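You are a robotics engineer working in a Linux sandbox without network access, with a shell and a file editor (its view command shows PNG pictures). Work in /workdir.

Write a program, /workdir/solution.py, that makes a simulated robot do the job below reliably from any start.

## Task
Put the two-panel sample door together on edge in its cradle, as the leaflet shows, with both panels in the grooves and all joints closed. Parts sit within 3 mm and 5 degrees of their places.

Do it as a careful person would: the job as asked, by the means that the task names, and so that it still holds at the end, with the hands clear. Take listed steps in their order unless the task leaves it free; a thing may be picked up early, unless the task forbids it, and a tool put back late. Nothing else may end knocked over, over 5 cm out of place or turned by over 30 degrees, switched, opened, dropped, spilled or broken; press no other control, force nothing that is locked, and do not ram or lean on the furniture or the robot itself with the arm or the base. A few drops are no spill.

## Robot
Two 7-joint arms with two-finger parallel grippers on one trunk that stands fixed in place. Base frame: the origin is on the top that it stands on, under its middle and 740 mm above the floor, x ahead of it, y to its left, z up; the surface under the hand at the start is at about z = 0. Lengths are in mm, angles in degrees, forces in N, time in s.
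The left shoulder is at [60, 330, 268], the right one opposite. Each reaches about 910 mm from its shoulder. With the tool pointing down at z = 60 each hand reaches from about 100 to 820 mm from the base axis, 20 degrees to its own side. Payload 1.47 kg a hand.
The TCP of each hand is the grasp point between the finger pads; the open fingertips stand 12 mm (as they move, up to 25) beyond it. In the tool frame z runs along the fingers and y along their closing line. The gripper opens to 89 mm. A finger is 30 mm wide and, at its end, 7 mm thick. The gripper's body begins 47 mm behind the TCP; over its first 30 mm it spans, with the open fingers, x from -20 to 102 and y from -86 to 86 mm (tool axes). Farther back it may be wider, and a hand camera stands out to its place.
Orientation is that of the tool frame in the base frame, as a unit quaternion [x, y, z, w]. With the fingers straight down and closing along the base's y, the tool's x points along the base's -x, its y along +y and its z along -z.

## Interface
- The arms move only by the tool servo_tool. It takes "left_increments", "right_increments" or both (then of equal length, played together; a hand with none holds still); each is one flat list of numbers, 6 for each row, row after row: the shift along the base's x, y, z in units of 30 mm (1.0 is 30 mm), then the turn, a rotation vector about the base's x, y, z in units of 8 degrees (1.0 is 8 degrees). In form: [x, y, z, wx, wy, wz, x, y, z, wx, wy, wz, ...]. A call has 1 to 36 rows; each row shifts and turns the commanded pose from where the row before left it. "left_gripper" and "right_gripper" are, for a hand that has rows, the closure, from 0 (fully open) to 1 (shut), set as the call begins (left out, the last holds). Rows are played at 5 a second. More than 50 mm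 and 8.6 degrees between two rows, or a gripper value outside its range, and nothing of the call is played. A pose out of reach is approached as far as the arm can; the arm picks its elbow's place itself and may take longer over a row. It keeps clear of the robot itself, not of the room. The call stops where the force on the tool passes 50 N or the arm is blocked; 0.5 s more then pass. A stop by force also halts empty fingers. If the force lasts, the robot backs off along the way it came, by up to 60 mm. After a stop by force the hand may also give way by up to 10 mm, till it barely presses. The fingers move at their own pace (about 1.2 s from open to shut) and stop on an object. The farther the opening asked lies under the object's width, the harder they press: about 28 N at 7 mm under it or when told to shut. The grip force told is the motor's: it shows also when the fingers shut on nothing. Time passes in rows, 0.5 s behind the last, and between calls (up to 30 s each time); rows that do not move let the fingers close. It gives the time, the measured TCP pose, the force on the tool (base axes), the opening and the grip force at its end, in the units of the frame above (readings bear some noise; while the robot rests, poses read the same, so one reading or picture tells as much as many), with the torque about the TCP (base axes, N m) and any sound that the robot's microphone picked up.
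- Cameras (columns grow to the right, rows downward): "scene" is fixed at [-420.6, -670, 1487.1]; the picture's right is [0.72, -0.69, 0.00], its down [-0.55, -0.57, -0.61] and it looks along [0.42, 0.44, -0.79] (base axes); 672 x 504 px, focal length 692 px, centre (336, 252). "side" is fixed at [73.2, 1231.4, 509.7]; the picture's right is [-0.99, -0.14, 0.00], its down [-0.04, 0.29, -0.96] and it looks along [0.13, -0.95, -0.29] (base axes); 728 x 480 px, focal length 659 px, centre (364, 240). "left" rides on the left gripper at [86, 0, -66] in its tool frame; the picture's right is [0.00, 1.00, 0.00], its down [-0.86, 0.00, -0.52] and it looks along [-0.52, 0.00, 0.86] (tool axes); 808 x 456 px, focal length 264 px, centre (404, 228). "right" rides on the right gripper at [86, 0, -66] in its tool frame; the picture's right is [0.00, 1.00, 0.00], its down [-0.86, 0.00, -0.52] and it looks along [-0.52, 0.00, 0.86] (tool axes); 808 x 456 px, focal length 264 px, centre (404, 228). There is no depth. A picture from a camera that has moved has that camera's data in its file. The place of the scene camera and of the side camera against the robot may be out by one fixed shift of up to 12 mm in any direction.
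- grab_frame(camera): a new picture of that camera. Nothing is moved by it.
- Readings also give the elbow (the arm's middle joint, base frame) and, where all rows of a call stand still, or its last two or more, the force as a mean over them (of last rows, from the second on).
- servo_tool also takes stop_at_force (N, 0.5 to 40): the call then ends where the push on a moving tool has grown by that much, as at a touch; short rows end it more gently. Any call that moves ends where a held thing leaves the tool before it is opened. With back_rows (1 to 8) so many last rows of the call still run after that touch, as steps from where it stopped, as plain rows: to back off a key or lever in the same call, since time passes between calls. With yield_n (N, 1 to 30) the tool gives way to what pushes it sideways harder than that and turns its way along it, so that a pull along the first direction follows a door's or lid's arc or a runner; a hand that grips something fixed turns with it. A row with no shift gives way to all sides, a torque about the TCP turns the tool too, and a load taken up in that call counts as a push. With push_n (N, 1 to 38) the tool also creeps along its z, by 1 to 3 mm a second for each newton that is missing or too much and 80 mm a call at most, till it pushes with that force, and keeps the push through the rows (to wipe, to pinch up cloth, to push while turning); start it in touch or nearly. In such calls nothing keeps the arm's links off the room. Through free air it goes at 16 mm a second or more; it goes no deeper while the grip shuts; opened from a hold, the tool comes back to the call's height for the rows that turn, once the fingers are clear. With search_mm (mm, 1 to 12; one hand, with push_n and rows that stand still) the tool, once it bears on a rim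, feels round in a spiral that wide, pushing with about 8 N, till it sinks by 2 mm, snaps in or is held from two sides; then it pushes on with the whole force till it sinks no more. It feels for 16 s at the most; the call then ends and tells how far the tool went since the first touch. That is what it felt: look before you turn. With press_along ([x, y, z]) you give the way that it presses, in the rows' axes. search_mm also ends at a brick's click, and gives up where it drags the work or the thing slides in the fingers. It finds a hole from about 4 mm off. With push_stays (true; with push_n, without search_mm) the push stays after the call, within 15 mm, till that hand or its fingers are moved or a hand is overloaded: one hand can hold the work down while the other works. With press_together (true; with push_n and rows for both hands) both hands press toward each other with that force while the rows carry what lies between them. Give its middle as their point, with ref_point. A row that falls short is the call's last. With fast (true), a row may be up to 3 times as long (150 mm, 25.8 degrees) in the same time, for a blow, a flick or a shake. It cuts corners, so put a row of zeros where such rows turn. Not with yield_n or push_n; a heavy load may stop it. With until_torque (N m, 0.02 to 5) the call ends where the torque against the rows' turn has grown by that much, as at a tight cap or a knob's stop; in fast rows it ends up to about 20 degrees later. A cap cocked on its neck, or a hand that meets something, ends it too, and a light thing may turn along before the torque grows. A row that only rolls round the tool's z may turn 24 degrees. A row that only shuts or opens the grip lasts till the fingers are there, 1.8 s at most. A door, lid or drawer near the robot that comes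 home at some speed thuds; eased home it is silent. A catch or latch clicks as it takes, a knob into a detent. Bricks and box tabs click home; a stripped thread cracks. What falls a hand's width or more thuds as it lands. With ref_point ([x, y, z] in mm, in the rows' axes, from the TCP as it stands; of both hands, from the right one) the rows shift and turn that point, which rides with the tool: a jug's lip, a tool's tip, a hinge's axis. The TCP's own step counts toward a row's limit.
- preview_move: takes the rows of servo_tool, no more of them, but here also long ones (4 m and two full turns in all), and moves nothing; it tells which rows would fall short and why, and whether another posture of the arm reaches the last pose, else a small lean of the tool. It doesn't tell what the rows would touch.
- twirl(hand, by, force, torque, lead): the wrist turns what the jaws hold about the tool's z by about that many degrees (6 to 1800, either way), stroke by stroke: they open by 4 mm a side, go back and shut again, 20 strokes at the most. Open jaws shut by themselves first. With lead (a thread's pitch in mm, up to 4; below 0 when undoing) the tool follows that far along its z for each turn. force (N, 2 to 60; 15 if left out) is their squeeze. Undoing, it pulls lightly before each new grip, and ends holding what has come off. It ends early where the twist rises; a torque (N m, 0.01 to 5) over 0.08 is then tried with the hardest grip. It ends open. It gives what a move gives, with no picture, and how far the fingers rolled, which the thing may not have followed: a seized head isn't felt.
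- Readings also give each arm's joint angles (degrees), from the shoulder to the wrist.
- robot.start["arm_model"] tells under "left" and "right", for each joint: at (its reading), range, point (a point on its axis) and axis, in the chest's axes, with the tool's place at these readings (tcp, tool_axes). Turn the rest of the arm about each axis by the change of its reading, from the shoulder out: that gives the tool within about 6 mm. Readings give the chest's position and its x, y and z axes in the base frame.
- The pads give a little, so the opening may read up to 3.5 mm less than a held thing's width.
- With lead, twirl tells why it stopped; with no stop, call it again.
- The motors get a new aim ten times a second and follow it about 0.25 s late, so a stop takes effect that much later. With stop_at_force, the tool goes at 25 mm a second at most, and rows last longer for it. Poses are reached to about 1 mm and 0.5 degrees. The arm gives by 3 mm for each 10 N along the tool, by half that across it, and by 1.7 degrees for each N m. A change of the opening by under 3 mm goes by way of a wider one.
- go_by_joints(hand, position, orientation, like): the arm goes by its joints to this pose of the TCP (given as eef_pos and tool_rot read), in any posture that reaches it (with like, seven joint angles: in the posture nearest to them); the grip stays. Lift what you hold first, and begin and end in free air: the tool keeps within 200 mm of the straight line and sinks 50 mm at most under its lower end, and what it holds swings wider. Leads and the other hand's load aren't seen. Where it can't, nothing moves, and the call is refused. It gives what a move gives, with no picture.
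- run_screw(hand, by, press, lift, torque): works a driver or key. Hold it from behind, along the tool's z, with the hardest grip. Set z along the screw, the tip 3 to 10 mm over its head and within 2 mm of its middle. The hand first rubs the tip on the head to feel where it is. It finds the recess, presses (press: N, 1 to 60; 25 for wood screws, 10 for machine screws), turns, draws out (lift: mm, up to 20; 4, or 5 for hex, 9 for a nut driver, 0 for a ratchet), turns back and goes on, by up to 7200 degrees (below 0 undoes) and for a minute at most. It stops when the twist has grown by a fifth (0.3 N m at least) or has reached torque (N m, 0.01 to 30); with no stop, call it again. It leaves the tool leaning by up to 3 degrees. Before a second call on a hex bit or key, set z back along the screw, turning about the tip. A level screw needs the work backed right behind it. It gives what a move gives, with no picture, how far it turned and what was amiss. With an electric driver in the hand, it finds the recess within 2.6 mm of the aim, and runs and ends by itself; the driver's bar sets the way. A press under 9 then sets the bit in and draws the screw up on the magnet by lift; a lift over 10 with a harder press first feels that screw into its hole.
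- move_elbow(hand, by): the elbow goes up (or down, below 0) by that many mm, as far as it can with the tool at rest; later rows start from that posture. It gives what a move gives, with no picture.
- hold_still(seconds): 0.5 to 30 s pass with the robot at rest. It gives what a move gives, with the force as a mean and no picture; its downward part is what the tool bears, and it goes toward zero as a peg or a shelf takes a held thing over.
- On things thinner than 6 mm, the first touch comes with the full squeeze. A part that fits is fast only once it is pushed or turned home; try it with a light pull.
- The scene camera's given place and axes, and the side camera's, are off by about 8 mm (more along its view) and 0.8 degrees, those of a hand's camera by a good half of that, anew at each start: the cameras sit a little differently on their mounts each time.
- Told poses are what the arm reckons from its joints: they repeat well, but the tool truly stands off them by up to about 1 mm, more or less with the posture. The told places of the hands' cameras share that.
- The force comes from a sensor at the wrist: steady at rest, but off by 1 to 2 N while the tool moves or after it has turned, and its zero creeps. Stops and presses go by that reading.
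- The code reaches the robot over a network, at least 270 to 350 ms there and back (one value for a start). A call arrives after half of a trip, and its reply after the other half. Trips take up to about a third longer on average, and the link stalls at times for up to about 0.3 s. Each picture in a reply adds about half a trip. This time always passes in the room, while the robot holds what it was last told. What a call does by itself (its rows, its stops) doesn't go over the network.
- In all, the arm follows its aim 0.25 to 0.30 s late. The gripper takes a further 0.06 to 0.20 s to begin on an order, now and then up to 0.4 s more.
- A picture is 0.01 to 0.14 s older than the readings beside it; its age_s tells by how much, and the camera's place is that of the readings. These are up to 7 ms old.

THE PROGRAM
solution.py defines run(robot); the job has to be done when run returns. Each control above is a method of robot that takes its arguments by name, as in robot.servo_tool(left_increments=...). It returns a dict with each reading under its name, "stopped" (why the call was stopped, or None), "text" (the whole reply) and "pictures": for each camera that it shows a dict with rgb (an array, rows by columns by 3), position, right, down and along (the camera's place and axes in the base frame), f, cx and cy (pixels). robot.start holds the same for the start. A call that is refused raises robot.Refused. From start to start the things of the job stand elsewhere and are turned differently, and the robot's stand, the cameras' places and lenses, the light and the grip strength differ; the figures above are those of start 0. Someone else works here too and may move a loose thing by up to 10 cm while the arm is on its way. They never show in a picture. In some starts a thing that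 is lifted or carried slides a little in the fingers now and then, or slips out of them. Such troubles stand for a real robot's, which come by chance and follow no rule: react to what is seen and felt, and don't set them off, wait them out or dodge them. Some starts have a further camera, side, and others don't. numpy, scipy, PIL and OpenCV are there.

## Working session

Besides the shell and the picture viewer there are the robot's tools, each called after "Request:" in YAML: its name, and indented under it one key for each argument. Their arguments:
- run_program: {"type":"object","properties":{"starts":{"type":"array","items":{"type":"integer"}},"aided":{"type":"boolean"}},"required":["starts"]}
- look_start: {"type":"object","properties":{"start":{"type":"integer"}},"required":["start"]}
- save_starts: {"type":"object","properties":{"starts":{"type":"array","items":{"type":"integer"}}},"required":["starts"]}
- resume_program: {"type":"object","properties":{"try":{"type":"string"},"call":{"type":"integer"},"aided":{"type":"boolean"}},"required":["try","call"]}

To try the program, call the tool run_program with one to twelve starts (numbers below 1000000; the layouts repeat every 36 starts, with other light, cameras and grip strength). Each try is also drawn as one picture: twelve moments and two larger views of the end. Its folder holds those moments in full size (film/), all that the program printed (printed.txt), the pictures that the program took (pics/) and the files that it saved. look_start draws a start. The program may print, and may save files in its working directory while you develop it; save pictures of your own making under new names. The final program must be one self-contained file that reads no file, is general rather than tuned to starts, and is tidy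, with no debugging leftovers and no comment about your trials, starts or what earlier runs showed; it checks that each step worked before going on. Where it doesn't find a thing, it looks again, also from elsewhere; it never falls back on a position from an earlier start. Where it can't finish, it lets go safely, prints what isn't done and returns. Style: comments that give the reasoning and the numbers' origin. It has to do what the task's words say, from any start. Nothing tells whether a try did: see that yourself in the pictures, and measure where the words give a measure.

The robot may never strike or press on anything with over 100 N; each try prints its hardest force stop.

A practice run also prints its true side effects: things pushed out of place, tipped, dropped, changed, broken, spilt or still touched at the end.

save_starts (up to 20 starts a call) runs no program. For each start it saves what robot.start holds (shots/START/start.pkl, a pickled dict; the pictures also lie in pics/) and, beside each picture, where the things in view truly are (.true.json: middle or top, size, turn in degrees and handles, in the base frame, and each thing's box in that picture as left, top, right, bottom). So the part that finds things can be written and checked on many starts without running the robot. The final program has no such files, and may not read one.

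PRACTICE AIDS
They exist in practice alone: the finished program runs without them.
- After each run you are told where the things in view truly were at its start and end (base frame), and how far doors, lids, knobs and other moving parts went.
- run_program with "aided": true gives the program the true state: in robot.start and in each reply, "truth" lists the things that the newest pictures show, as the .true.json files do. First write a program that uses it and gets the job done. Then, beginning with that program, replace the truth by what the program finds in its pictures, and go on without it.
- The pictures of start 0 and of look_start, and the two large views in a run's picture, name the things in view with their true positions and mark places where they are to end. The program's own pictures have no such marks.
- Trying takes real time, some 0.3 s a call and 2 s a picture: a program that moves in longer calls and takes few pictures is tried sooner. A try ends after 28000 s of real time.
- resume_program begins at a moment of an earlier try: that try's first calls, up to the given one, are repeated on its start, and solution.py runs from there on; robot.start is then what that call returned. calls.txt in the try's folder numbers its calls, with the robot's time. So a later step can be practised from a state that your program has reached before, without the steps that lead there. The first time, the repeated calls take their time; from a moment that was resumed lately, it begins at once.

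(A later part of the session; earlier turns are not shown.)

```bash
cd /workdir; cat src/4_robot.py src/5_bench.py
```

```text
# ----------------------------------------------------------------------------------------------
# The robot: checked moves and aimed pictures.
# ----------------------------------------------------------------------------------------------

ROW_UNITS = np.array([30, 30, 30, 8, 8, 8])


class Trouble(Exception):
    """A step didn't go as planned. The job goes on from what a new look shows."""


class Hand:
    """One arm with its gripper and camera."""

    def __init__(self, name, bench):
        self.name, self.bench = name, bench
        self.arm = Arm(bench.state["arm_model"][name], bench.state["chest position"])
        self.camera = Camera(bench.state["pictures"][name], self.tool)
        self.aim = self.tool                    # the commanded pose, from which new rows count
        self.held, self.grip = None, None       # a body, and its pose in the tool frame
        self.width = 0                          # of that body, between the pads

    def reading(self, what):
        return np.array(self.bench.state[f"{self.name}_{what}"], float)

    @property
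    def tool(self):
        axes = Rotation.from_quat(self.reading("tool_rot")).as_matrix()
        return pose(self.reading("eef_pos"), axes)

    @property
    def joints(self):
        return self.reading("joint angles")

    @property
    def opening(self):
        return float(self.reading("opening").clip(0, FULL_OPENING))

    @property
    def other(self):
        return next(hand for hand in self.bench.hands if hand is not self)

    def tool_balls(self):
        load = [part_balls(self.held.shape, self.grip)] if self.held else []
        return np.concatenate([hand_balls(self.opening)] + load)

    def balls(self, joints):
        """The whole arm in a posture, with what it holds."""
        hand = moved(self.arm.tool(joints), self.tool_balls())
        return np.concatenate([self.arm.column, *self.arm.balls(joints), hand[hand[:, 3] > 5]])

    def planner(self, other_postures=None, without=()):
        """A planner among the things, with the other arm as it stands or in given postures."""
        others = [self.other.balls(joints) for joints in other_postures or [self.other.joints]]
        return Planner(self.arm, self.tool_balls(), self.bench.room(without),
                       np.concatenate([MAST_BALLS, *others]))

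    def reach(self, goal):
        """Go by the joints to a posture, round all that is known to be in the way. Returns
        whether there was such a way."""
        for _ in range(3):
            if np.abs(goal - self.joints).max() < 25 and max(apart(self.aim, self.arm.tool(goal))) < 2:
                return True
            path = self.planner().path(self.joints, goal, self.bench.random)
            if path is None:
                log("    NO PATH", self.name, self.joints.round(1).tolist(), goal.round(1).tolist(), self.other.joints.round(1).tolist())  # DEV
                return False
            here = path.pop(0)
            while path and np.abs(here - self.joints).max() < 25:       # else plan anew
                if self.leg(here, path[0]):
                    here = path.pop(0)
                else:
                    path.insert(0, (here + path[0]) / 2)
        return False

    def travel(self, goal):
        if not any(self.reach(goal) for _ in range(4)):     # each try draws new waypoints
            raise Trouble(f"the {self.name} arm finds no clear way")

    def leg(self, start, end):
        """Run the joints evenly from one posture to another. Returns False if that is too far
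        for one go: go_by_joints won't bow out by 200 mm or sink by 50, so stay well inside."""
        tools = self.arm.tool(np.linspace(start, end, 15))
        tips, target = tools[:, :3, 3], tools[-1]
        bow = length(tips - np.linspace(tips[0], tips[-1], 15)).max()
        if bow > 110 or tips[[0, -1], 2].min() - tips[:, 2].min() > 25:
            return False
        try:
            stop = self.bench.call(
                "go_by_joints", hand=self.name, like=end.tolist(), position=tips[-1].tolist(),
                orientation=Rotation.from_matrix(target[:3, :3]).as_quat().tolist())
            self.aim = self.tool if stop else target
        except self.bench.robot.Refused:
            log("    REFUSED", self.name, self.joints.round(1).tolist(), end.round(1).tolist(), self.other.joints.round(1).tolist(), self.opening, bool(self.held))  # DEV
            if np.abs(end - start).max() > 15:
                return False
            stop = self.slide(target)       # so short a leg is nearly straight
        log("    leg", self.name, target[:3, 3].round(), end.round(), "off %.0f" % np.abs(self.joints - end).max(), "open", self.opening, stop or "")  # DEV
        self.check_hold()
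        if stop:
            raise Trouble(f"the {self.name} arm was stopped on its way")
        return True

    def gripping(self):
        """Whether the fingers still press on what they took. The pads give by up to 3.5 mm."""
        return self.reading("grip_force") > 5 and self.opening > max(self.width - 5, 1.5)

    def check_hold(self):
        if self.held and not self.gripping():
            raise Trouble("a part has slipped out of the fingers")

    def park(self):
        self.travel(PARKED)

    def slide(self, target, step=20, **options):
        """Move the tool straight to a pose, by `step` mm a row; returns why it stopped, if so."""
        six = difference(self.aim, target)
        count = int(max(length(six[:3]) / step, length(six[3:]) / min(step, 6))) + 1
        for done in range(0, count, 36):
            rows = (six / count / ROW_UNITS).tolist() * min(36, count - done)
            stop = self.bench.call("servo_tool", **{f"{self.name}_increments": rows}, **options)
            log("    slide", self.name, six.round(1), "left", difference(self.tool, target).round(1), "F", self.reading("wrist_force"), "open", self.opening, stop or "")  # DEV
            if stop:
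                break
        if stop and "on the row's line" in stop:
            share = (self.tool - self.aim)[:3, 3] @ six[:3] / (six[:3] @ six[:3] + 0.1)
            self.aim = between(self.aim, target, np.clip(share, 0, 1))
        else:
            self.aim = self.tool if stop else target
        self.check_hold()
        return stop

    def open_to(self, opening):
        closure = float(np.clip(1 - opening / FULL_OPENING, 0, 1))
        self.bench.call("servo_tool", **{f"{self.name}_increments": [0] * 6,
                                         f"{self.name}_gripper": closure})
        log("    open_to", opening, "->", self.opening, "grip", self.reading("grip_force"), "F", self.reading("wrist_force"))  # DEV

    def snap(self):
        self.bench.call("hold_still", seconds=0.5)      # the picture must match the told pose
        picture = self.bench.robot.grab_frame(camera=self.name)["pictures"][self.name]
        covers = [MAST_BALLS[:4]]
        for hand in self.bench.hands:
            covers += [hand.arm.column, hand.arm.balls(hand.joints)[1] - (0, 0, 0, 8),
                       moved(hand.tool, hand_balls(hand.opening))]
        record("view", self.name, picture, np.concatenate(covers), self.bench.state, [(NAMES[b.shape], b.pose) for b in self.bench.bodies])  # DEV
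        view = View(self.camera, picture, np.concatenate(covers))
        self.bench.notice(view)
        return view

    def vantages(self, target, eyes, planner):
        """Costs and postures for the best few of some looks at a target, the best first.

        eyes: pairs of a cost and a place for the camera.
        """
        best = []
        for wish, eye in sorted(eyes, key=first):
            if len(best) == 8:
                break
            sight = np.c_[np.linspace(target + 45 * unit(eye - target), eye, 40), np.zeros(40)]
            if min(planner.room.gap(sight), ball_gap(sight, planner.robot_balls),
                   ball_gap(sight, self.arm.column)) < 2:
                continue
            found = []
            for roll in range(0, 360, 30):
                tool = self.camera.tool_pose(eye, target, roll)
                if planner.room.gap(moved(tool, planner.tool_balls)) > 28:
                    found += planner.ranked_postures(tool, self.joints, margin=22)[:1]
            best += [(wish + cost, joints) for cost, joints in sorted(found, key=first)[:1]]
        return sorted(best, key=first)
# ----------------------------------------------------------------------------------------------
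# The bench: what is known of the things, and the looks that keep it up to date.
# ----------------------------------------------------------------------------------------------

# Camera places (x, y) and the spots they look at, for a first look at all that the arms reach.
OVERVIEW = {
    "left": [(500, 130, 380, 200), (240, 50, 300, 130), (300, 350, 300, 350),
             (530, 450, 390, 450), (430, 740, 360, 640), (170, 660, 260, 620)],
    "right": [(170, -580, 280, -480), (480, -520, 380, -420), (300, -280, 330, -280),
              (530, -180, 390, -150), (220, -50, 330, -50), (380, 150, 380, 150)]}
OVERVIEW_HEIGHT = 470       # the fingers then pass 70 above the leaflet, the tallest thing
KIT = (STILE, 2), (PANEL, 2), (RAIL, 3)
FAR = 2000


def block(xs, ys, zs):
    """A box along the base's axes, for a Room."""
    return (pose(), *np.array([xs, ys, zs], float).T)


class Bench:
    """The robot and what is known of the things around it."""

    def __init__(self, robot):
        self.robot, self.state = robot, robot.start
        self.random = np.random.default_rng(0)
        self.hands = [Hand("left", self), Hand("right", self)]
        self.bodies, self.cradle, self.overview, self.extent = [], None, [], None
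        self.unsure = []        # places where something seems to have changed
        self.setbacks = 0       # steps that have failed in a row
        # Till they have been seen, anything may stand on the table, and a wall right behind it.
        self.fences = [block((200, FAR), both(FAR), (0, 275)),
                       block((680, FAR), both(FAR), (0, FAR))]

    def call(self, control, **arguments):
        """Run one of the robot's controls; returns why it was stopped, or None."""
        self.state = getattr(self.robot, control)(**arguments)
        watch(self, control)  # DEV
        return self.state["stopped"]

    def room(self, without=()):
        without = [*without, *(hand.held for hand in self.hands)]
        return Room(self.fences + [(body.pose, *box) for body in self.bodies
                                   if body not in without for box in body.shape.boxes])

    def having(self, *shapes):
        return [body for body in self.bodies if body.shape in shapes]

    def parts(self):
        return self.having(STILE, PANEL, *RAILS)

    def missing(self):
        """The shapes of which not all parts are known, and how many of each are wanting."""
        wanting = [(shape, count - len(self.having(*(RAILS if shape is RAIL else [shape]))))
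                   for shape, count in KIT]
        return [(shape, count) for shape, count in wanting if count > 0]

    def look_over(self, jitter=0):
        """Pictures of the whole table. Their rolls differ, which lets the mounts be measured."""
        views = []
        for hand in self.hands:
            hand.other.park()
            used = np.zeros(3)
            for x, y, *spot in OVERVIEW[hand.name]:
                eye = np.r_[self.random.normal((x, y), jitter), OVERVIEW_HEIGHT]
                planner, found = hand.planner(), []
                for roll in range(0, 360, 30):
                    tool = hand.camera.tool_pose(eye, np.r_[spot, 0], roll)
                    if planner.room.gap(moved(tool, planner.tool_balls)) > 25:
                        found += [(cost + used @ tool[:3, 1] / 2, joints) for cost, joints
                                  in planner.ranked_postures(tool, hand.joints, margin=20)[:1]]
                if found:
                    hand.travel(min(found, key=first)[1])
                    views.append(hand.snap())
                    used += hand.tool[:3, 1]
        return views

    def look(self, target, direction, distance, hands=None, leeway=25):
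        """A picture of a target from about a direction, by whichever hand gets there best.

        Returns a list of that one view, or an empty one if there is no such place.
        """
        sides = unit(np.cross(direction, (0.01, 0.02, 1))) @ turn(direction, np.arange(0, 360, 45))
        eyes = [(off / 20 + 2 * (scale - 1), target + scale * distance * turn(side, off) @ direction)
                for scale in (1, 1.25, 1.6) for off in (0, leeway / 2, leeway)
                for side in sides[:8 if off else 1]]
        found = []
        for hand in hands or self.hands:
            must_park = np.abs(hand.other.joints - PARKED).max() > 25
            found += [(cost + 0.5 * must_park, hand, joints)
                      for cost, joints in hand.vantages(target, eyes, hand.planner([PARKED]))]
        for _, hand, joints in sorted(found, key=first)[:4]:
            hand.other.park()
            if hand.reach(joints):
                return [hand.snap()]
        log("  no look at", target, direction)  # DEV
        return []

    def look_round(self, target, count, elevation, distance, hands=None):
        azimuth = self.random.uniform(0, 360)
        return [view for i in range(count) for view in
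                self.look(target, bearing(azimuth + 360 * i / count, elevation), distance, hands)]

    def lines(self, views):
        """The lines in space at this job's end of the table; another job's things lie beyond."""
        lines = lines_in_space(views)
        return lines[(np.abs(lines - self.cradle.place) < 610).all((1, 2))]

    def survey(self):
        """Find the cradle, measure the cameras' mounts on it, and find all the rest."""
        for hand in self.hands:
            hand.slide(shifted(hand.aim, max(0, 350 - hand.aim[2, 3]) * EZ))
        views, cameras = self.overview, [hand.camera for hand in self.hands]
        for jitter in (0, 40):
            views += self.look_over(jitter)
            calibrate(views)
            self.bodies = find(views, lines_in_space(views), CRADLE, [])
            if not self.bodies:
                continue
            self.cradle = self.bodies[0]
            if self.cradle.pose[0, 0] < 0:
                self.cradle.pose = self.cradle.pose @ CRADLE.twins[1]
            fit(views, {self.cradle: UPRIGHT}, [], (3, 2, 2, 1.5, 1.5), cameras=cameras)
            lines = self.lines(views)
            for shape in (LEAFLET, BLOCK, RACK):
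                self.bodies += find(views, lines, shape, self.bodies)
            if len(self.bodies) == len(FIXTURES):
                break
        if self.cradle is None:
            raise Trouble("the cradle is nowhere to be seen")
        self.find_parts(views, lines)
        self.fence_in()
        # Close pictures pin the mounts down along the view, where the high ones can't.
        close = [view for hand in self.hands[::-1]
                 for view in self.look_round(self.cradle.place, 3, 55, 250, [hand])]
        spreads = {body: UPRIGHT if body.shape in FIXTURES else LOOSE
                   for body in self.having(CRADLE, STILE, RAIL)}
        fit(views + close, spreads, self.bodies, (4, 3, 2, 2, 1.5, 1.5), cameras=cameras)
        log("surveyed", [c.error for c in cameras], self.extent, *[(NAMES[b.shape], b.place.round(1)) for b in self.bodies])  # DEV

    def fence_in(self):
        """Measure the table's blue top. The wall stands at its far edge."""
        spots = self.cradle.place + grid(range(-500, 600, 10), range(-570, 800, 10), [0])
        blue = 0
        for view in self.overview:
            cells = view.cells(view.project(spots))
            blue = blue + (view.usable[cells] & (view.warmth[cells] < view.camera.table_warmth + 0.04))
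        self.extent = np.percentile(spots[blue >= 3, :2], (0.5, 99.5), axis=0)
        self.fences = [block((self.extent[1, 0], FAR), both(FAR), (0, FAR)),
                       block((150, FAR), (-FAR, self.extent[0, 1] - 10), (0, 60)),
                       block((330, FAR), (-FAR, self.extent[0, 1] - 100), (0, 275))]

    def find_parts(self, views, lines):
        """Add the missing parts that the views show."""
        for rack, side in itertools.product(self.having(RACK), both(32)):
            # A panel in a slot of the rack can only lean, and slide along the slot.
            if len(self.having(PANEL)) < 2:
                panel = find_near(views, PANEL, rack.pose @ pose((side, 0, 78)), self.bodies,
                                  (1.5, 6, 0.1, 0.05, 3, 0.5), pivot=(0, 0, -62))
                self.bodies += [panel] if panel else []
        for shape, count in self.missing():
            self.bodies += find(views, lines, shape, self.bodies, count)

    def has_gone(self, views, part):
        """Whether pictures that should show a part, to within a few mm, fail to do so."""
        trial = Body(part.shape, part.pose)
        others = [body for body in self.bodies if body is not part]
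        views = [view for view in views if length(view.eye - part.place) < 600]
        fit(views, {trial: np.array([3, 3, 3, 1, 1, 1]) / 10}, others, (6, 4, 3, 2))
        shown, expected = support(views, trial, others)
        if expected > 50 and shown < 0.5 * expected: log("  doubt", NAMES[part.shape], part.place, len(views), round(shown), expected, difference(part.pose, trial.pose))  # DEV
        return expected > 50 and (shown < 0.35 * expected or apart(part.pose, trial.pose)[0] > 4)

    def notice(self, view):
        """Note where a part on the table seems to have gone."""
        self.unsure += [part.place for part in self.parts()
                        if all(hand.held is not part for hand in self.hands)
                        and self.has_gone([view], part)]

    def forget(self, part):
        log("  FORGET", NAMES[part.shape], part.place)  # DEV
        self.bodies.remove(part)
        self.unsure.append(part.place)

    def search(self):
        """Look round wherever something seems to have changed, and then, for as long as a part
        is missing, all over the table."""
        visited = np.full((1, 2), FAR)
        for attempt in range(6):
            places = [place[:2] for place in self.unsure if length(visited - place[:2]).min() > 130]
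            if places:
                visited = np.r_[visited, places[:1]]
                views = self.look_round(np.r_[places[0], 20], 5, 62, 400)
            elif self.missing() and attempt < len(visited) + 1:
                views = self.look_over(40)
            else:
                break
            if len(views) > 2:
                for part in self.parts():
                    if self.has_gone(views, part):
                        self.forget(part)
                if self.missing():
                    self.find_parts(views, self.lines(views))
            log("searched", places[:1], *[(NAMES[b.shape], b.place.round(1)) for b in self.parts()])  # DEV
        self.unsure = []

    def inspect(self, part, hands=None):
        """Measure a part closely, from both sides."""
        flat = abs(part.pose[2, 0]) > 0.7
        upright = part.shape in RAILS and abs(part.pose[2, 2]) > 0.7
        across = unit(part.pose[:3, 1 if upright or (flat and part.shape in RAILS) else 2 * flat]
                      * (1, 1, 0))
        distance = 230 if part.shape is STILE else 190
        views = [view for side in both(1) for view in
                 self.look(part.place, unit(side * across + EZ), distance, hands)]
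        if len(views) < 2:
            views += self.look_round(part.place, 3, 65, distance + 40)
        others = [body for body in self.bodies if body is not part]
        seen = find_near(views, part.shape, part.pose, others, (2, 2, 2, 1, 1, 1))
        log("  recheck", NAMES[part.shape], len(views), part.place, seen and (difference(part.pose, seen.pose), round(seen.share, 2)))  # DEV
        if seen is None:
            self.forget(part)
            raise Trouble("a part is no longer where it was")
        part.pose = seen.pose
        return views

    def tell_rails_apart(self):
        """Look at the rails' sides till it is clear which one has two grooves, and where the
        other two have theirs."""
        rails = self.having(*RAILS)
        for attempt in range(7):
            # The best reading with each rail as the twin, and how close the runner-up comes.
            gains = np.array([rail.grooves.min() for rail in rails] + [0.0] * (len(rails) < 3))
            twin = gains.argmax()
            doubts = [np.ptp(rail.grooves) for i, rail in enumerate(rails) if i != twin]
            unknown = [rail for rail in rails if rail.shape is RAIL]
            if min(np.ptp(np.sort(gains)[-2:]), *doubts) > 0.9 or not unknown:
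                break
            rail = min(unknown, key=lambda rail: (rail.looks, np.abs(rail.grooves).min()))
            rail.grooves += groove_signs(self.inspect(rail), rail, self.bodies)
            rail.looks += 1
        log("grooves", *[(r.place.round(), r.grooves) for r in rails])  # DEV
        for i, rail in enumerate(rails):
            if rail.grooves[0] > rail.grooves[1]:
                rail.pose = rail.pose @ pose(axes=turn(EZ, 180))
            rail.shape, rail.grooves = ((TWIN_RAIL, np.array([9.0, 9])) if i == twin
                                        else (END_RAIL, np.array([-9.0, 9])))
```

```bash
cd /workdir; cat src/6_grasp.py src/7_job.py src/9_dev.py
```

```text
# ----------------------------------------------------------------------------------------------
# Grasps. A grasp is the tool's pose in the part's frame. One is picked that suits both where
# the part lies and where it has to go: a flat rail, say, is taken with the tool leaning by
# 45 degrees, and stands upright once the tool leans by 45 degrees the other way.
# ----------------------------------------------------------------------------------------------

LIFT = 70           # straight way up from a grasp, and down to one
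PAD = grid(np.linspace(-15, 15, 7), [0], np.linspace(-36, 0, 9))      # from the fingertip

Transfer = namedtuple("Transfer", "cost hand part grasp width origin goal pick place")
Stroke = namedtuple("Stroke", "opening joints")     # the fingers and the arm above a grasp


@cache
def grasps_of(shape):
    """Grasps with enough of the pads on the part, as arrays: poses, widths and costs."""
    half = shape.boxes[0][1]
    long = half.argmax()
    own = Room([(pose(FAR * EZ), *box) for box in shape.boxes])     # far above the Room's table
    found = []
    for closing in np.flatnonzero(2 * half < FULL_OPENING - 20):
        spans = [np.linspace(*both(0.85 * size), 11 if 20 < size < 100 else 19) for size in half]
        spans[closing] = [0]
        axis, width = np.eye(3)[closing], 2 * half[closing]
        for angle, side in itertools.product(range(0, 360, 15), both(1)):
            along = turn(axis, angle) @ np.eye(3)[long]
            at_tips = pose(grid(*spans), np.c_[np.cross(side * axis, along), side * axis, along])
            pads, tools = carry(at_tips, PAD), at_tips @ pose(-fingertip(width) * EZ)
            touching = (np.abs(pads) < half).all(-1)
            good = (touching.mean(1) > 0.18) & (own.gap(moved(shifted(tools, FAR * EZ), PALM_BALLS)) > 8)
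            middle = (pads * touching[..., None]).sum(1) / (touching.sum(1, keepdims=True) + 1e-9)
            costs = 2 * np.maximum(0, 0.7 - touching.mean(1)) + length(middle) / 70
            if closing:
                # Across the width the pads must bear on both lips of a groove, or the part rolls.
                onto_lip = np.minimum(pads[..., 0].max(1), -pads[..., 0].min(1)) - HALF_GROOVE
                good &= onto_lip > 3
                costs += np.maximum(0, 5 - onto_lip) / 3
            found.append((tools[good], np.full(good.sum(), width), costs[good]))
    return [np.concatenate(column) for column in zip(*found)]


def squared(grip):
    """A part's pose in the tool frame, once the pads have centred it and laid it flat."""
    axes = grip[:3, :3]
    normal = axes[:, np.abs(axes[1]).argmax()]
    return pose(grip[:3, 3] * (1, 0, 1),
                Rotation.align_vectors(np.sign(normal[1]) * EY, normal)[0].as_matrix() @ axes)


def raised(tools, by):
    """Tool poses lifted as straight up as the plane of their pads allows."""
    closing = tools[..., :3, 1]
    return pose(by * unit(EZ - closing * closing[..., 2:])) @ tools


def finger_room(room, tools, width):
    """For grasp poses: the best opening to come and go with, and the least gap that it leaves."""
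    table = -1      # its height is known better than any part's, and a light touch does no harm
    holding = room.gap(moved(tools, hand_balls(width)), 10, table)
    plays, gaps = np.array([12, 7, 4]), []
    for play in plays:
        way = np.array([raised(tools, by) for by in (0, 15, 35, LIFT)])
        gap = room.gap(moved(way, hand_balls(width + 2 * play)), 10, table).min(0)
        gaps.append(np.minimum(np.minimum(gap, holding), play - 1) + play / 50)
    return width + 2 * plays[np.argmax(gaps, 0)], np.max(gaps, 0)


def plan_transfer(bench, part, goal, rise, hands=None):
    """The best way to take a part to a goal pose, onto which it comes straight down from
    `rise` above; None if no grasp suits both."""
    grasps, widths, costs = grasps_of(part.shape)
    room, options = bench.room([part]), []
    for twin, width in itertools.product(part.shape.twins, np.unique(widths)):
        picks, places = part.pose @ grasps, goal @ twin @ grasps
        # The tool must point down by 25 degrees or more, or the wrist would meet the table.
        index = np.flatnonzero((widths == width) & (np.maximum(picks, places)[:, 2, 2] < -0.42))
        if not len(index):
            continue
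        (opening, gap), (release, release_gap) = (finger_room(room, tools[index], width)
                                                  for tools in (picks, places))
        gap = np.minimum(gap, release_gap)
        total = costs[index] + 1.5 / np.maximum(gap, 0.1) + 4 + 2 * (picks + places)[index, 2, 2]
        total += bench.setbacks * bench.random.random(len(index)) / 2   # try something else
        best = {}       # for each direction of the tool, the best place on the part
        for i in np.argsort(total):
            if gap[i] > 1.7:
                best.setdefault(grasps[index[i], :3, :3].tobytes(),
                                (total[i], grasps[index[i]], width, goal @ twin, opening[i], release[i]))
        options += best.values()
    planners = {hand: hand.planner([PARKED], [part]) for hand in hands or bench.hands}
    best = None
    for cost, grasp, width, end, opening, release in sorted(options, key=first):
        if best and cost + 0.5 > best.cost:
            break
        pick, place = part.pose @ grasp, end @ grasp
        for hand, planner in planners.items():
            planner.tool_balls = hand_balls(opening)
            take = planner.stroke([raised(pick, LIFT), pick])
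            give = take and planner.stroke([shifted(place, rise * EZ), place], take[1])
            if give and (best is None or cost + take[0] + give[0] < best.cost):
                best = Transfer(cost + take[0] + give[0], hand, part, grasp, width, part.pose,
                                end, Stroke(opening, take[1]), Stroke(release, give[1]))
    return best


def lies_over(upper, lower):
    """Whether one body would be in the way if another were lifted."""
    for by in (4, 8, 12, 18, 25, 35, 50):
        relative = inverse(upper.pose) @ shifted(lower.pose, by * EZ)
        if (upper.shape.holds(carry(relative, lower.shape.points), -1.5).any()
                or lower.shape.holds(carry(inverse(relative), upper.shape.points), -1.5).any()):
            return True
    return False
# ----------------------------------------------------------------------------------------------
# The job.
# ----------------------------------------------------------------------------------------------

# A place in the door: the part's pose in the cradle's frame, and how far above that it first
# meets anything. They are listed in the leaflet's order.
Seat = namedtuple("Seat", "name shape pose travel")
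STILE_TOP = CRADLE_FLOOR + 2 * HALF_WIDE
RAIL_HEIGHT, PANEL_HEIGHT = STILE_TOP + SHOULDER, STILE_TOP - GROOVE_DEPTH + HALF_PANEL[2]
TENON = TENON_TIP - SHOULDER
PANEL_TRAVEL = GROOVE_DEPTH + SHOULDER + TENON_TIP
SEATS = [
    Seat("bottom stile", STILE, pose((STILE_TOP - HALF_WIDE) * EZ), CHEEK_TOP - CRADLE_FLOOR),
    Seat("middle rail", TWIN_RAIL, pose(RAIL_HEIGHT * EZ), TENON),
    Seat("right end rail", END_RAIL, pose((0, -RAIL_PITCH, RAIL_HEIGHT)), TENON),
    Seat("left end rail", END_RAIL, pose((0, RAIL_PITCH, RAIL_HEIGHT), turn(EZ, 180)), TENON),
    Seat("left panel", PANEL, pose((0, RAIL_PITCH / 2, PANEL_HEIGHT)), PANEL_TRAVEL),
    Seat("right panel", PANEL, pose((0, -RAIL_PITCH / 2, PANEL_HEIGHT)), PANEL_TRAVEL),
    Seat("top stile", STILE, pose((RAIL_HEIGHT + SHOULDER + HALF_WIDE) * EZ, turn(EY, 180)), TENON)]
HOVER, ARRIVAL = 12, 45     # heights above first contact for measuring, and for the arm's arrival


def misfit(part, goal):
    """How far a part is from a goal pose, or from a half turn of it that is as good."""
    return min((apart(part.pose, goal @ twin) for twin in part.shape.twins),
               key=lambda entry: entry[1])


class Job:
    def __init__(self, robot):
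        self.bench = Bench(robot)
        self.plan = None        # the latest transfer

    def goal(self, seat):
        return self.bench.cradle.pose @ seat.pose

    def occupant(self, seat):
        """The part that sits in a seat, within the task's 3 mm and 5 degrees."""
        for part in self.bench.having(seat.shape):
            distance, angle = misfit(part, self.goal(seat))
            if distance < 2.6 and angle < 4:
                return part
        return None

    def seated(self):
        return [part for part in map(self.occupant, SEATS) if part]

    def loose(self):
        seated = self.seated()
        return [part for part in self.bench.parts() if part not in seated]

    def uppermost(self, part):
        """The part itself, or the top one of those that lie on it."""
        for _ in SEATS:
            over = [other for other in self.loose() if other is not part
                    and lies_over(other, part) and not lies_over(part, other)]
            if not over:
                break
            part = over[0]
        return part

    def advance(self, seat):
        """Do the next thing toward filling a seat."""
        bench = self.bench
        if bench.having(RAIL):
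            bench.tell_rails_apart()
        candidates = [part for part in self.loose() if part.shape is seat.shape]
        if not candidates:
            raise Trouble(f"the {seat.name} is nowhere to be seen")
        # The groove of the right stile already points the right way.
        candidates.sort(key=lambda part: (self.uppermost(part) is not part)
                        - 2 * (part.shape is STILE) * part.pose[2, 2] * seat.pose[2, 2])
        wanted = candidates[0]
        in_cradle = [part for part in self.loose() if part is not wanted and
                     (np.abs(carry(inverse(bench.cradle.pose), part.points())[:, :2])
                      < (HALF_THICK + 8, STILE_END + 8)).all(1).any()]
        part = self.uppermost((in_cradle + [wanted])[0])
        log("== advance", seat.name, NAMES[part.shape], part.place, "wanted" if part is wanted else "in the way", "t", bench.state["t"])  # DEV
        bench.inspect(part)
        if bench.unsure and not bench.setbacks:
            raise Trouble("something nearby has moved")
        plan = part is wanted and plan_transfer(bench, part, self.goal(seat), seat.travel + ARRIVAL)
        if plan:
            self.pick(part, plan)
            self.insert(part, plan, seat)
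        else:
            plan = self.plan_aside(part, seat if part is wanted else None)
            self.pick(part, plan)
            self.set_down(plan.hand, plan.goal, plan.place)

    def resting_poses(self, part):
        """Poses of a part on free stretches of the table, the handiest first."""
        bench = self.bench
        if part.shape is STILE and abs(part.pose[2, 2]) > 0.5:
            rest = pose(HALF_WIDE * EZ, turn(EY, 180 * (part.pose[2, 2] < 0)))
        else:
            rest = pose(part.shape.high[0] * EZ, turn(EY, 90))
        low, high = bench.extent
        spots = grid(np.arange(150, high[0], 40), np.arange(low[1], high[1], 40), [0])
        poses = pose(spots[:, None], turn(EZ, np.arange(0, 360, 45))).reshape(-1, 4, 4) @ rest
        balls = moved(poses, part_balls(part.shape))
        robot = np.concatenate([MAST_BALLS[:4]] + [hand.arm.column[:1] for hand in bench.hands])
        gaps = np.min([bench.room([part]).gap(balls, table=-FAR), ball_gap(balls, robot) - 60,
                       (balls[..., :2] - low).min((1, 2)) - 30,
                       (high - balls[..., :2]).min((1, 2)) - 30], 0)
        reach = np.min([np.abs(length(poses[:, :2, 3] - hand.arm.shoulder[:2]) - 400)
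                        for hand in bench.hands], 0)
        costs = (reach / 150 + length(poses[:, :3, 3] - part.place) / 300 - gaps / 20
                 + bench.random.random(len(poses)) / 2)
        return poses[gaps > 25][np.argsort(costs[gaps > 25])]

    def plan_aside(self, part, seat):
        """A transfer to a free place, from which the part can go to its seat if one is given."""
        start = part.pose
        for where in self.resting_poses(part)[:40]:
            plan = plan_transfer(self.bench, part, where, LIFT)
            if plan and seat:
                part.pose = plan.goal
                onward = plan_transfer(self.bench, part, self.goal(seat), seat.travel + ARRIVAL)
                part.pose, plan = start, onward and plan
            if plan:
                return plan
        raise Trouble("a part lies where no grasp gets it")

    def confirm(self, hand, part):
        """Make sure by one picture that nobody has moved the part."""
        if self.bench.has_gone([hand.snap()], part):
            self.bench.forget(part)
            raise Trouble("a part is no longer where it was")

    def pick(self, part, plan):
        self.plan, hand, tool = plan, plan.hand, part.pose @ plan.grasp
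        log("  pick", hand.name, "cost", plan.cost, "tcp", plan.grasp[:3, 3], "z", plan.grasp[:3, 2], "width", plan.width, plan.pick.opening, plan.place.opening)  # DEV
        hand.other.park()
        hand.open_to(plan.pick.opening)
        hand.travel(plan.pick.joints)
        self.confirm(hand, part)
        if hand.slide(tool, 5, stop_at_force=8) and apart(hand.tool, tool)[0] > 3:
            raise Trouble("the fingers met something on their way down")
        self.confirm(hand, part)
        hand.open_to(plan.width - 12)
        hand.width = plan.width
        if not hand.gripping() or hand.opening > plan.width + 2:
            raise Trouble("the fingers didn't close on the part")
        hand.held, hand.grip = part, squared(inverse(hand.tool) @ part.pose)
        for other in self.loose():
            if other is not part and lies_over(other, part):
                # One's tenon is caught in the other's groove: draw them apart first.
                away = unit((part.place - other.place) * (1, 1, 0))
                hand.slide(shifted(hand.aim, 14 * away + 0.5 * EZ), 4, stop_at_force=8)
        if hand.slide(raised(hand.aim, LIFT), 5, stop_at_force=15):
            raise Trouble("the part didn't come up freely")

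    def measure_held(self, hand, watched):
        """Find the held part in fresh pictures, and against the cradle where that shows."""
        bench, part = self.bench, hand.held
        part.pose = hand.tool @ squared(hand.grip)
        views = [hand.snap()] + ([hand.other.snap()] if watched else [])
        hand.check_hold()
        # The pads leave it three ways to slide: along their faces, and about their normal.
        closing = np.abs(hand.grip[1, :3])
        spread = np.r_[np.where(closing > 0.5, 0.1, 6), np.where(closing > 0.5, 6, 0.01)]
        others = [body for body in bench.bodies if body is not part]
        seen = find_near(views, part.shape, part.pose, others, spread, inverse(hand.grip)[:3, 3])
        if seen is None:
            raise Trouble("the held part doesn't show where it should")
        part.pose = seen.pose
        left = fit(views, {part: spread}, bench.bodies, (3, 2, 1.5, 1.5), anchors=[bench.cradle])
        log("  held", len(views), "moved", difference(hand.tool @ hand.grip, part.pose), "share", seen.share, "left", left[part], *[v.tweak for v in views])  # DEV
        hand.grip = inverse(hand.tool) @ part.pose

    def bring_watcher(self, hand, goal):
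        """Send the other hand's camera to see the held part along the pads' normal, which is
        how a slide shows best. Returns whether it found a place."""
        way = hand.arm.follow(hand.joints, goal @ inverse(hand.grip))
        postures = [hand.joints] + ([] if way is None else list(way[::-3]))
        target = ((hand.tool @ hand.grip)[:3, 3] + goal[:3, 3]) / 2 - 30 * EZ
        target[2] = max(target[2], 50)
        ways = [bearing(azimuth, up) for azimuth in range(0, 360, 15) for up in (15, 30, 45)]
        eyes = [(3 - 3 * abs(way @ hand.tool[:3, 1]) + distance / 150, target + distance * way)
                for way in ways for distance in (250, 320, 400, 500)]
        vantages = hand.other.vantages(target, eyes, hand.other.planner(postures))
        log("  watcher", [round(float(v[0]), 1) for v in vantages])  # DEV
        return any(hand.other.reach(joints) for _, joints in vantages[:5])

    def insert(self, part, plan, seat):
        bench, hand = self.bench, plan.hand
        hand.travel(plan.place.joints)
        watched = self.bring_watcher(hand, plan.goal)
        hover = shifted(plan.goal, (seat.travel + HOVER) * EZ)
        hand.slide(hover @ inverse(hand.grip), 5, stop_at_force=6)
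        for attempt in range(8):
            self.measure_held(hand, watched)
            distance, angle = apart(part.pose, hover)
            hand.slide(hover @ inverse(hand.grip), 4)
            if distance > 5 or angle > 2:
                continue
            home = plan.goal @ inverse(hand.grip)
            hand.slide(shifted(home, -4 * EZ), 2.5, stop_at_force=10)
            log("  inserted", difference(home, hand.tool))  # DEV
            if hand.tool[2, 3] - home[2, 3] < 1.5:
                break
            hand.slide(hover @ inverse(hand.grip), 8)
        else:
            raise Trouble(f"the {seat.name} doesn't go in")
        self.release(hand, plan.place.opening, plan.goal)
        views = [hand.snap()] + ([hand.other.snap()] if watched else [])
        fit(views, {part: LOOSE / 10}, bench.bodies, (4, 3, 2, 1.5), anchors=[bench.cradle])
        log("  seated", difference(plan.goal, part.pose), support(views, part, bench.bodies))  # DEV

    def release(self, hand, opening, where):
        hand.held.pose, hand.held = where, None
        hand.open_to(opening)
        hand.slide(raised(hand.aim, LIFT), 12)

    def set_down(self, hand, where, stroke):
        hand.travel(stroke.joints)
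        home = where @ inverse(hand.grip)
        if not hand.slide(shifted(home, 25 * EZ), 5, stop_at_force=5):
            hand.slide(shifted(home, -10 * EZ), 2.5, stop_at_force=5)
        self.release(hand, stroke.opening, where)
        self.bench.unsure.append(where[:3, 3])

    def recover(self):
        """Get the hands empty and clear after a step has failed."""
        bench = self.bench
        for hand in bench.hands:
            try:
                if hand.held and hand.gripping():
                    hand.slide(raised(hand.aim, 30), 5, stop_at_force=15)
                    hand.other.park()
                    self.set_down(hand, self.plan.origin, self.plan.pick)
            except Trouble as trouble:
                log("TROUBLE while putting back", trouble)  # DEV
                if hand.held and hand.gripping():       # lay it down right here, by feel
                    part, hand.held = hand.held, None
                    hand.slide(shifted(hand.aim, -hand.aim[2, 3] * EZ), 4, stop_at_force=4)
                    hand.held = part
            if hand.held:
                hand.held.pose = hand.tool @ hand.grip
                bench.forget(hand.held)
                hand.held = None
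            if hand.reading("grip_force") > 5:
                hand.open_to(hand.opening + 12)
            if hand.planner().gap(hand.joints) < 25 or hand.tool[2, 3] < 130:
                bench.unsure.append(hand.tool[:3, 3])
                hand.slide(raised(hand.aim, LIFT), 5, stop_at_force=10)

    def run(self):
        bench = self.bench
        bench.survey()
        for _ in range(30):
            try:
                bench.search()
                seat = next((seat for seat in SEATS if not self.occupant(seat)), None)
                if seat is None:
                    break
                self.advance(seat)
                bench.setbacks = 0
            except Trouble as trouble:
                log("TROUBLE", trouble)  # DEV
                bench.setbacks += 1
                self.recover()
                if bench.setbacks == 4:
                    break
        for hand in bench.hands:
            hand.park()
        print([seat.name for seat in SEATS if not self.occupant(seat)])


def run(robot):
    robot = Spy(robot)  # DEV
    try:
        Job(robot).run()
    except Trouble as trouble:
        print(trouble)
import pickle, time, os
np.set_printoptions(precision=2, suppress=True, linewidth=200)
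_T0 = time.time()
_LOG = {"file": None}


def log(*a):
    text = " ".join("%.2f" % x if isinstance(x, (float, np.floating)) else str(x) for x in a)
    if os.environ.get("OFFLINE"):
        print(text)
        return
    with open("log.txt", "a") as f:
        f.write("[c%d p%d t%d u%d] %s\n" % (_LOG.get("call", 0), _LOG.get("pic", -1), _LOG.get("t", 0), time.process_time(), " ".join(text.split())))


def record(*a):
    if os.environ.get("OFFLINE"):
        return
    def slim(x):
        if isinstance(x, dict):
            return {k: v for k, v in x.items() if k not in ("rgb", "pictures", "text")}
        return x
    with open("record.pkl", "ab") as f:
        pickle.dump([slim(x) for x in a], f)


VERBOSE = False
NAMES = {CRADLE: "cradle", BLOCK: "block", RACK: "rack", LEAFLET: "leaflet", STILE: "stile", PANEL: "panel", RAIL: "rail", END_RAIL: "endrail", TWIN_RAIL: "twin"}
GROOVE_LOG = []
_SEEN = {}


class Spy:
    def __init__(self, robot):
        self.robot, self.start, self.Refused, self.count = robot, robot.start, robot.Refused, 0
        record("start", robot.start, {h: {k: v for k, v in robot.start["pictures"][h].items() if k != "rgb"} for h in ("left", "right")})

    def __getattr__(self, name):
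        def call(**arguments):
            reply = getattr(self.robot, name)(**arguments)
            self.count += 1
            _LOG["call"], _LOG["t"] = self.count, reply.get("t", _LOG.get("t", 0))
            if name == "grab_frame":
                _LOG["pic"] = _LOG.get("pic", -1) + 1
                record("truth", _LOG["pic"], reply.get("truth"))
            return reply
        return call


def watch(bench, control):
    extra = {k: v for k, v in bench.state.items() if "sound" in k or "hear" in k}
    if extra or bench.state["stopped"]:
        log("    text", extra, bench.state["text"][:260].replace("\n", " "))
```

```bash
cd /workdir; cat mock.py; cat t5.py; cat lg.sh; cat ed.py; cat build.py
```

```text
"""kinematic stand-in for the robot, with vision stubbed: python3 mock.py [-v] [drop=N] starts..."""
from data import *
import lib, traceback
from t5 import setup
from multiprocessing import Pool
class Fake:
    class Refused(Exception): pass
    def __init__(s,n,drop):
        job=setup(n); b=job.bench; s.true=b.bodies; s.extent,s.fences=b.extent,b.fences
        s.base=b.state; s.arm={h.name:h.arm for h in b.hands}; s.mount={h.name:h.camera.mount for h in b.hands}
        s.q={h.name:h.joints for h in b.hands}; s.open=dict(left=89,right=89); s.held=dict(left=None,right=None)
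        s.t=0; s.calls=0; s.pics=0; s.picks=0; s.drop=drop; s.rng=np.random.default_rng(n); s.notes=[]
        s.seats=[(x.shape,b.cradle.pose@x.pose) for x in SEATS]
        s.start=s.reply()
    def tool(s,h): return s.arm[h].tool(s.q[h])
    def reply(s,stop=None):
        r=dict(s.base,stopped=stop,t=s.t,text=''); s.calls+=1; s.t+=0.9
        for h in s.q:
            T=s.tool(h); r.update({h+'_eef_pos':T[:3,3],h+'_tool_rot':Rotation.from_matrix(T[:3,:3]).as_quat(),h+'_joint angles':s.q[h],h+'_opening':s.open[h],h+'_grip_force':28*(s.held[h] is not None or s.open[h]<1)})
        return r
    def move(s,h,q):
        s.q[h]=q
        if s.held[h]: s.held[h][0].pose=s.tool(h)@s.held[h][1]
        hs=[x[0] for x in s.held.values() if x]
        g=Room([(b.pose,*x) for b in s.true if b not in hs for x in b.shape.boxes]).gap(np.r_[moved(s.tool(h),hand_balls(s.open[h])),s.arm[h].balls(q)[1]])
        if g<-1.5: s.notes.append('hit%d'%s.calls)
        return g
    def go_by_joints(s,hand,like,position,orientation):
        q0=s.q[hand]
        for k,q in enumerate(np.linspace(q0,like,8)):
            s.move(hand,q)
            if k==3 and s.held[hand] and s.picks in s.drop:
                b=s.held[hand][0]; s.held[hand]=None; s.open[hand]=max(0,s.open[hand]-12)
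                room=Room([(o.pose,*x) for o in s.true if o is not b for x in o.shape.boxes])
                for k in range(999):
                    p=pose(np.r_[s.rng.normal(b.place[:2],30+k/3),b.shape.high[0]],turn(EZ,s.rng.uniform(0,360))@turn(EY,90))
                    if room.gap(moved(p,part_balls(b.shape)),table=-99)>0 and p[0,3]>170: break
                b.pose=p; return s.reply('the held thing left the tool')
        s.t+=2; return s.reply()
    def hold_still(s,seconds): return s.reply()
    def grab_frame(s,camera):
        T=s.tool(camera)@s.mount[camera]; s.pics+=1
        return dict(pictures={camera:dict(s.base['pictures'][camera],position=T[:3,3],right=T[:3,0],down=T[:3,1],along=T[:3,2])})
    def servo_tool(s,stop_at_force=None,**k):
        for h in s.q:
            if h+'_increments' not in k: continue
            rows=np.reshape(k[h+'_increments'],(-1,6))*ROW_UNITS; T=s.tool(h); s.t+=len(rows)/5
            assert len(rows)<=36 and length(rows[:,:3]).max()<=50 and length(rows[:,3:]).max()<=8.6
            if h+'_gripper' in k:
                w=89*(1-k[h+'_gripper']); s.held[h]=None
                for b in [b for b in s.true if b.shape not in FIXTURES]:
                    rel=inverse(T)@b.pose; pad=carry(inverse(rel),PAD+(0,0,fingertip(w)))
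                    width=2*np.abs(rel[1,:3])@b.shape.boxes[0][1] if np.abs(rel[1,:3]).max()<.97 else 2*b.shape.boxes[0][1][np.abs(rel[1,:3]).argmax()]
                    if b.shape.holds(pad,4).any() and w<width<s.open[h]+1:
                        s.held[h]=(b,squared(rel)); w=width; s.picks+=1
                s.open[h]=w
            for row in rows:
                for _ in range(3):
                    T=pose(T[:3,3]+row[:3]/3,nudge(row/3)[:3,:3]@T[:3,:3])
                    if not row.any(): continue
                    q=s.q[h]
                    for _ in range(2): q=q+np.linalg.pinv(s.arm[h].jacobian(q))@difference(s.arm[h].tool(q),T)
                    if s.arm[h].slack(q)<0: s.notes.append('limit%d'%s.calls)
                    g=s.move(h,q)
                    if stop_at_force and row[2]<0:
                        b=s.held[h] and s.held[h][0]
                        if g<-0.3 or b and (b.points()[:,2].min()<0.3 or any(sh is b.shape and length((p[:3,3]-b.place)[:2])<3 and -3<b.place[2]-p[2,3]<0.3 for sh,p in s.seats) or sunk(b,s.true,1)):
                            return s.reply("touch; the commanded pose now lies on the row's line")
        return s.reply()
def stub(R):
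    def same(a,b): return a is b or (a in RAILS and b in RAILS)
    def near(shape,where,tol):
        c=[(apart(where,t.pose@w),t.pose@w,t) for t in R.true if same(t.shape,shape) for w in (RAIL if shape in RAILS else shape).twins]
        c=[x for x in c if x[0][0]<tol and x[0][1]<tol]
        return min(c,key=lambda x:sum(x[0]))[1:] if c else None
    def mk(shape,p): b=Body(shape,p.copy()); b.share=1; return b
    lib.calibrate=lambda v:None; lib.lines_in_space=lambda v:np.zeros((0,2,3))
    def find(views,lines,shape,bodies,most=1):
        return [mk(shape,t.pose) for t in R.true if same(t.shape,shape) and not any(same(b.shape,shape) and length(b.place-t.place)<8 for b in bodies)][:most]
    def find_near(views,shape,guess,*a,**k):
        n=near(shape,guess,15); return mk(shape,n[0]) if n and views else None
    def fit(views,spreads,*a,**k):
        for b in spreads:
            n=near(b.shape,b.pose,5)
            if n and views: b.pose=n[0].copy()
        return {b:np.zeros(6) for b in spreads}
    def groove_signs(views,b,bodies):
        t=near(b.shape,b.pose,5)[1]
        return np.array([1.,1]) if t.shape is TWIN_RAIL else np.array([-1.,1])*np.sign(t.pose[:3,1]@b.pose[:3,1])
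    lib.find,lib.find_near,lib.fit,lib.groove_signs=find,find_near,fit,groove_signs
    lib.support=lambda views,b,bodies:((100 if near(b.shape,b.pose,2) else 10)*len(views),100*len(views))
    def fence_in(b): b.extent,b.fences=R.extent,R.fences
    lib.Bench.fence_in=fence_in
def one(n):
    drop=[int(x) for a in sys.argv if a.startswith('drop=') for x in a[5:].split(',')]
    R=Fake(n,drop); stub(R); L=[]; t=time.time()
    def log(*a): L.append('c%d '%R.calls+' '.join(' '.join(str(round(x,2) if isinstance(x,float) else x) for x in a).split()))
    lib.log=log; lib.print=log
    try: lib.run(R); end=''
    except Exception: end=traceback.format_exc()[-700:]
    open(f'meas/mock{n}.txt','w').write('\n'.join(L))
    ok=sum(any(b.shape is sh and misfit(b,p)[0]<2 and misfit(b,p)[1]<3 for b in R.true) for sh,p in R.seats)
    tr=[l.split('TROUBLE ')[1][:40] for l in L if 'TROUBLE' in l]
    return f"{n}: {ok}/7 t{R.t:.0f} pics{R.pics} picks{R.picks} cpu{time.time()-t:.0f} nopath{sum('NO PATH' in l for l in L)} nowatch{sum('watcher []' in l for l in L)} {list(dict.fromkeys(R.notes))[:5] or ''} {tr or ''} {end}"
if __name__=='__main__':
    with Pool(2,maxtasksperchild=1) as p:
        for r in p.imap(one,[int(a) for a in sys.argv[1:] if a.isdigit()] or range(36)): print(r,flush=True)
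from data import *
import lib
from multiprocessing import Pool
SH={v:k for k,v in NAMES.items()}
class R:
    Refused=Exception
def setup(s):
    r=R(); r.start=pickle.load(open(f'shots/{s}/start.pkl','rb')); job=Job(r); b=job.bench
    cams,views,_=load(survey_dir(s)); F,E=pickle.load(open(f'meas/found{s}.pkl','rb')); T=truth(s)
    for h in cams: cams[h].error=E[h]; cams[h].table_warmth=np.median([np.percentile(v.warmth,15) for v in views if v.hand==h])
    b.bodies=[Body(SH[n],p) for n,p in F if n!='panel']; b.cradle=b.bodies[0]; b.cradle.pose=pose(b.cradle.place)
    b.bodies+=[Body(PANEL,pose(t['centre'])) for t in T if 'primed' in t['name']]
    for p in b.having(RAIL): p.shape=TWIN_RAIL if 'twin' in min(T,key=lambda t:length(t['centre']-p.place))['name'] else END_RAIL
    b.overview=views; b.fence_in()
    return job
def one(s):
    job=setup(s); b=job.bench; t0=time.time()
    o='%2d %s'%(s,(b.extent-b.cradle.place[:2]).ravel().round())
    for seat in SEATS:
        c=[p for p in job.loose() if p.shape is seat.shape]
        if not c: continue
        p=min(c,key=lambda p:-(p.shape is STILE)*p.pose[2,2]*seat.pose[2,2])
        u=job.uppermost(p); o+=' |'
        try:
            if u is not p:
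                pl=job.plan_aside(u,None); u.pose=pl.goal; o+=' clear'
            pl=plan_transfer(b,p,job.goal(seat),seat.travel+ARRIVAL)
            if not pl:
                pl=job.plan_aside(p,seat); p.pose=pl.goal; o+=' VIA'
                pl=plan_transfer(b,p,job.goal(seat),seat.travel+ARRIVAL)
            o+=' %s%.1f %d/%d@%d'%(pl.hand.name[0],pl.cost,np.degrees(np.arccos(-(p.pose@pl.grasp)[2,2])),np.degrees(np.arccos(-(pl.goal@pl.grasp)[2,2]))+.5,pl.grasp[1 if p.shape in (STILE,PANEL) else 2,3])
        except Trouble as e: o+=' FAIL%s'%p.place.round()
        p.pose=job.goal(seat)
    return o+' %ds'%(time.time()-t0)
if __name__=='__main__':
  with Pool(2) as p:
    for r in p.imap(one,[int(a) for a in sys.argv[1:]] or range(36)): print(r,flush=True)
#!/bin/sh
# lg.sh run start [pattern to drop]
grep -v -E "\] (leg|slide|open_to|text|calibrated|surveyed|REFUSED${3:+|$3})" runs/$1_start$2/log.txt | sed -e 's/array//g; s/np.float64//g; s/ u[0-9]*\]/]/' | cut -c1-${W:-170}
def sub(f,a,b,n=1):
    f='/workdir/src/'+f if not f.startswith('/') else f
    s=open(f).read(); assert s.count(a)>=1,(f,a); open(f,'w').write(s.replace(a,b,n))
def span(f,a,b,new):
    """replace from the start of a up to the start of b (None: the end)"""
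    f='/workdir/src/'+f
    s=open(f).read(); i=s.index(a); j=len(s) if b is None else s.index(b,i+1); open(f,'w').write(s[:i]+new+s[j:])
import sys,glob,re
final='final' in sys.argv
extra=[a for a in sys.argv[1:] if a.endswith('.py')]
parts=[open(f).read().rstrip('\n') for f in sorted(glob.glob('/workdir/src/*.py')) if not (final and f.endswith('dev.py'))]
text='\n\n\n'.join(parts)+'\n'
if final: text=''.join(l for l in text.splitlines(True) if not l.rstrip().endswith('# DEV'))
else: open('/workdir/lib.py','w').write(text)
for e in extra: text+='\n\n'+open(e).read()
if 'lib' not in sys.argv: open('/workdir/solution.py','w').write(text)
compile(text,'solution.py','exec')
```

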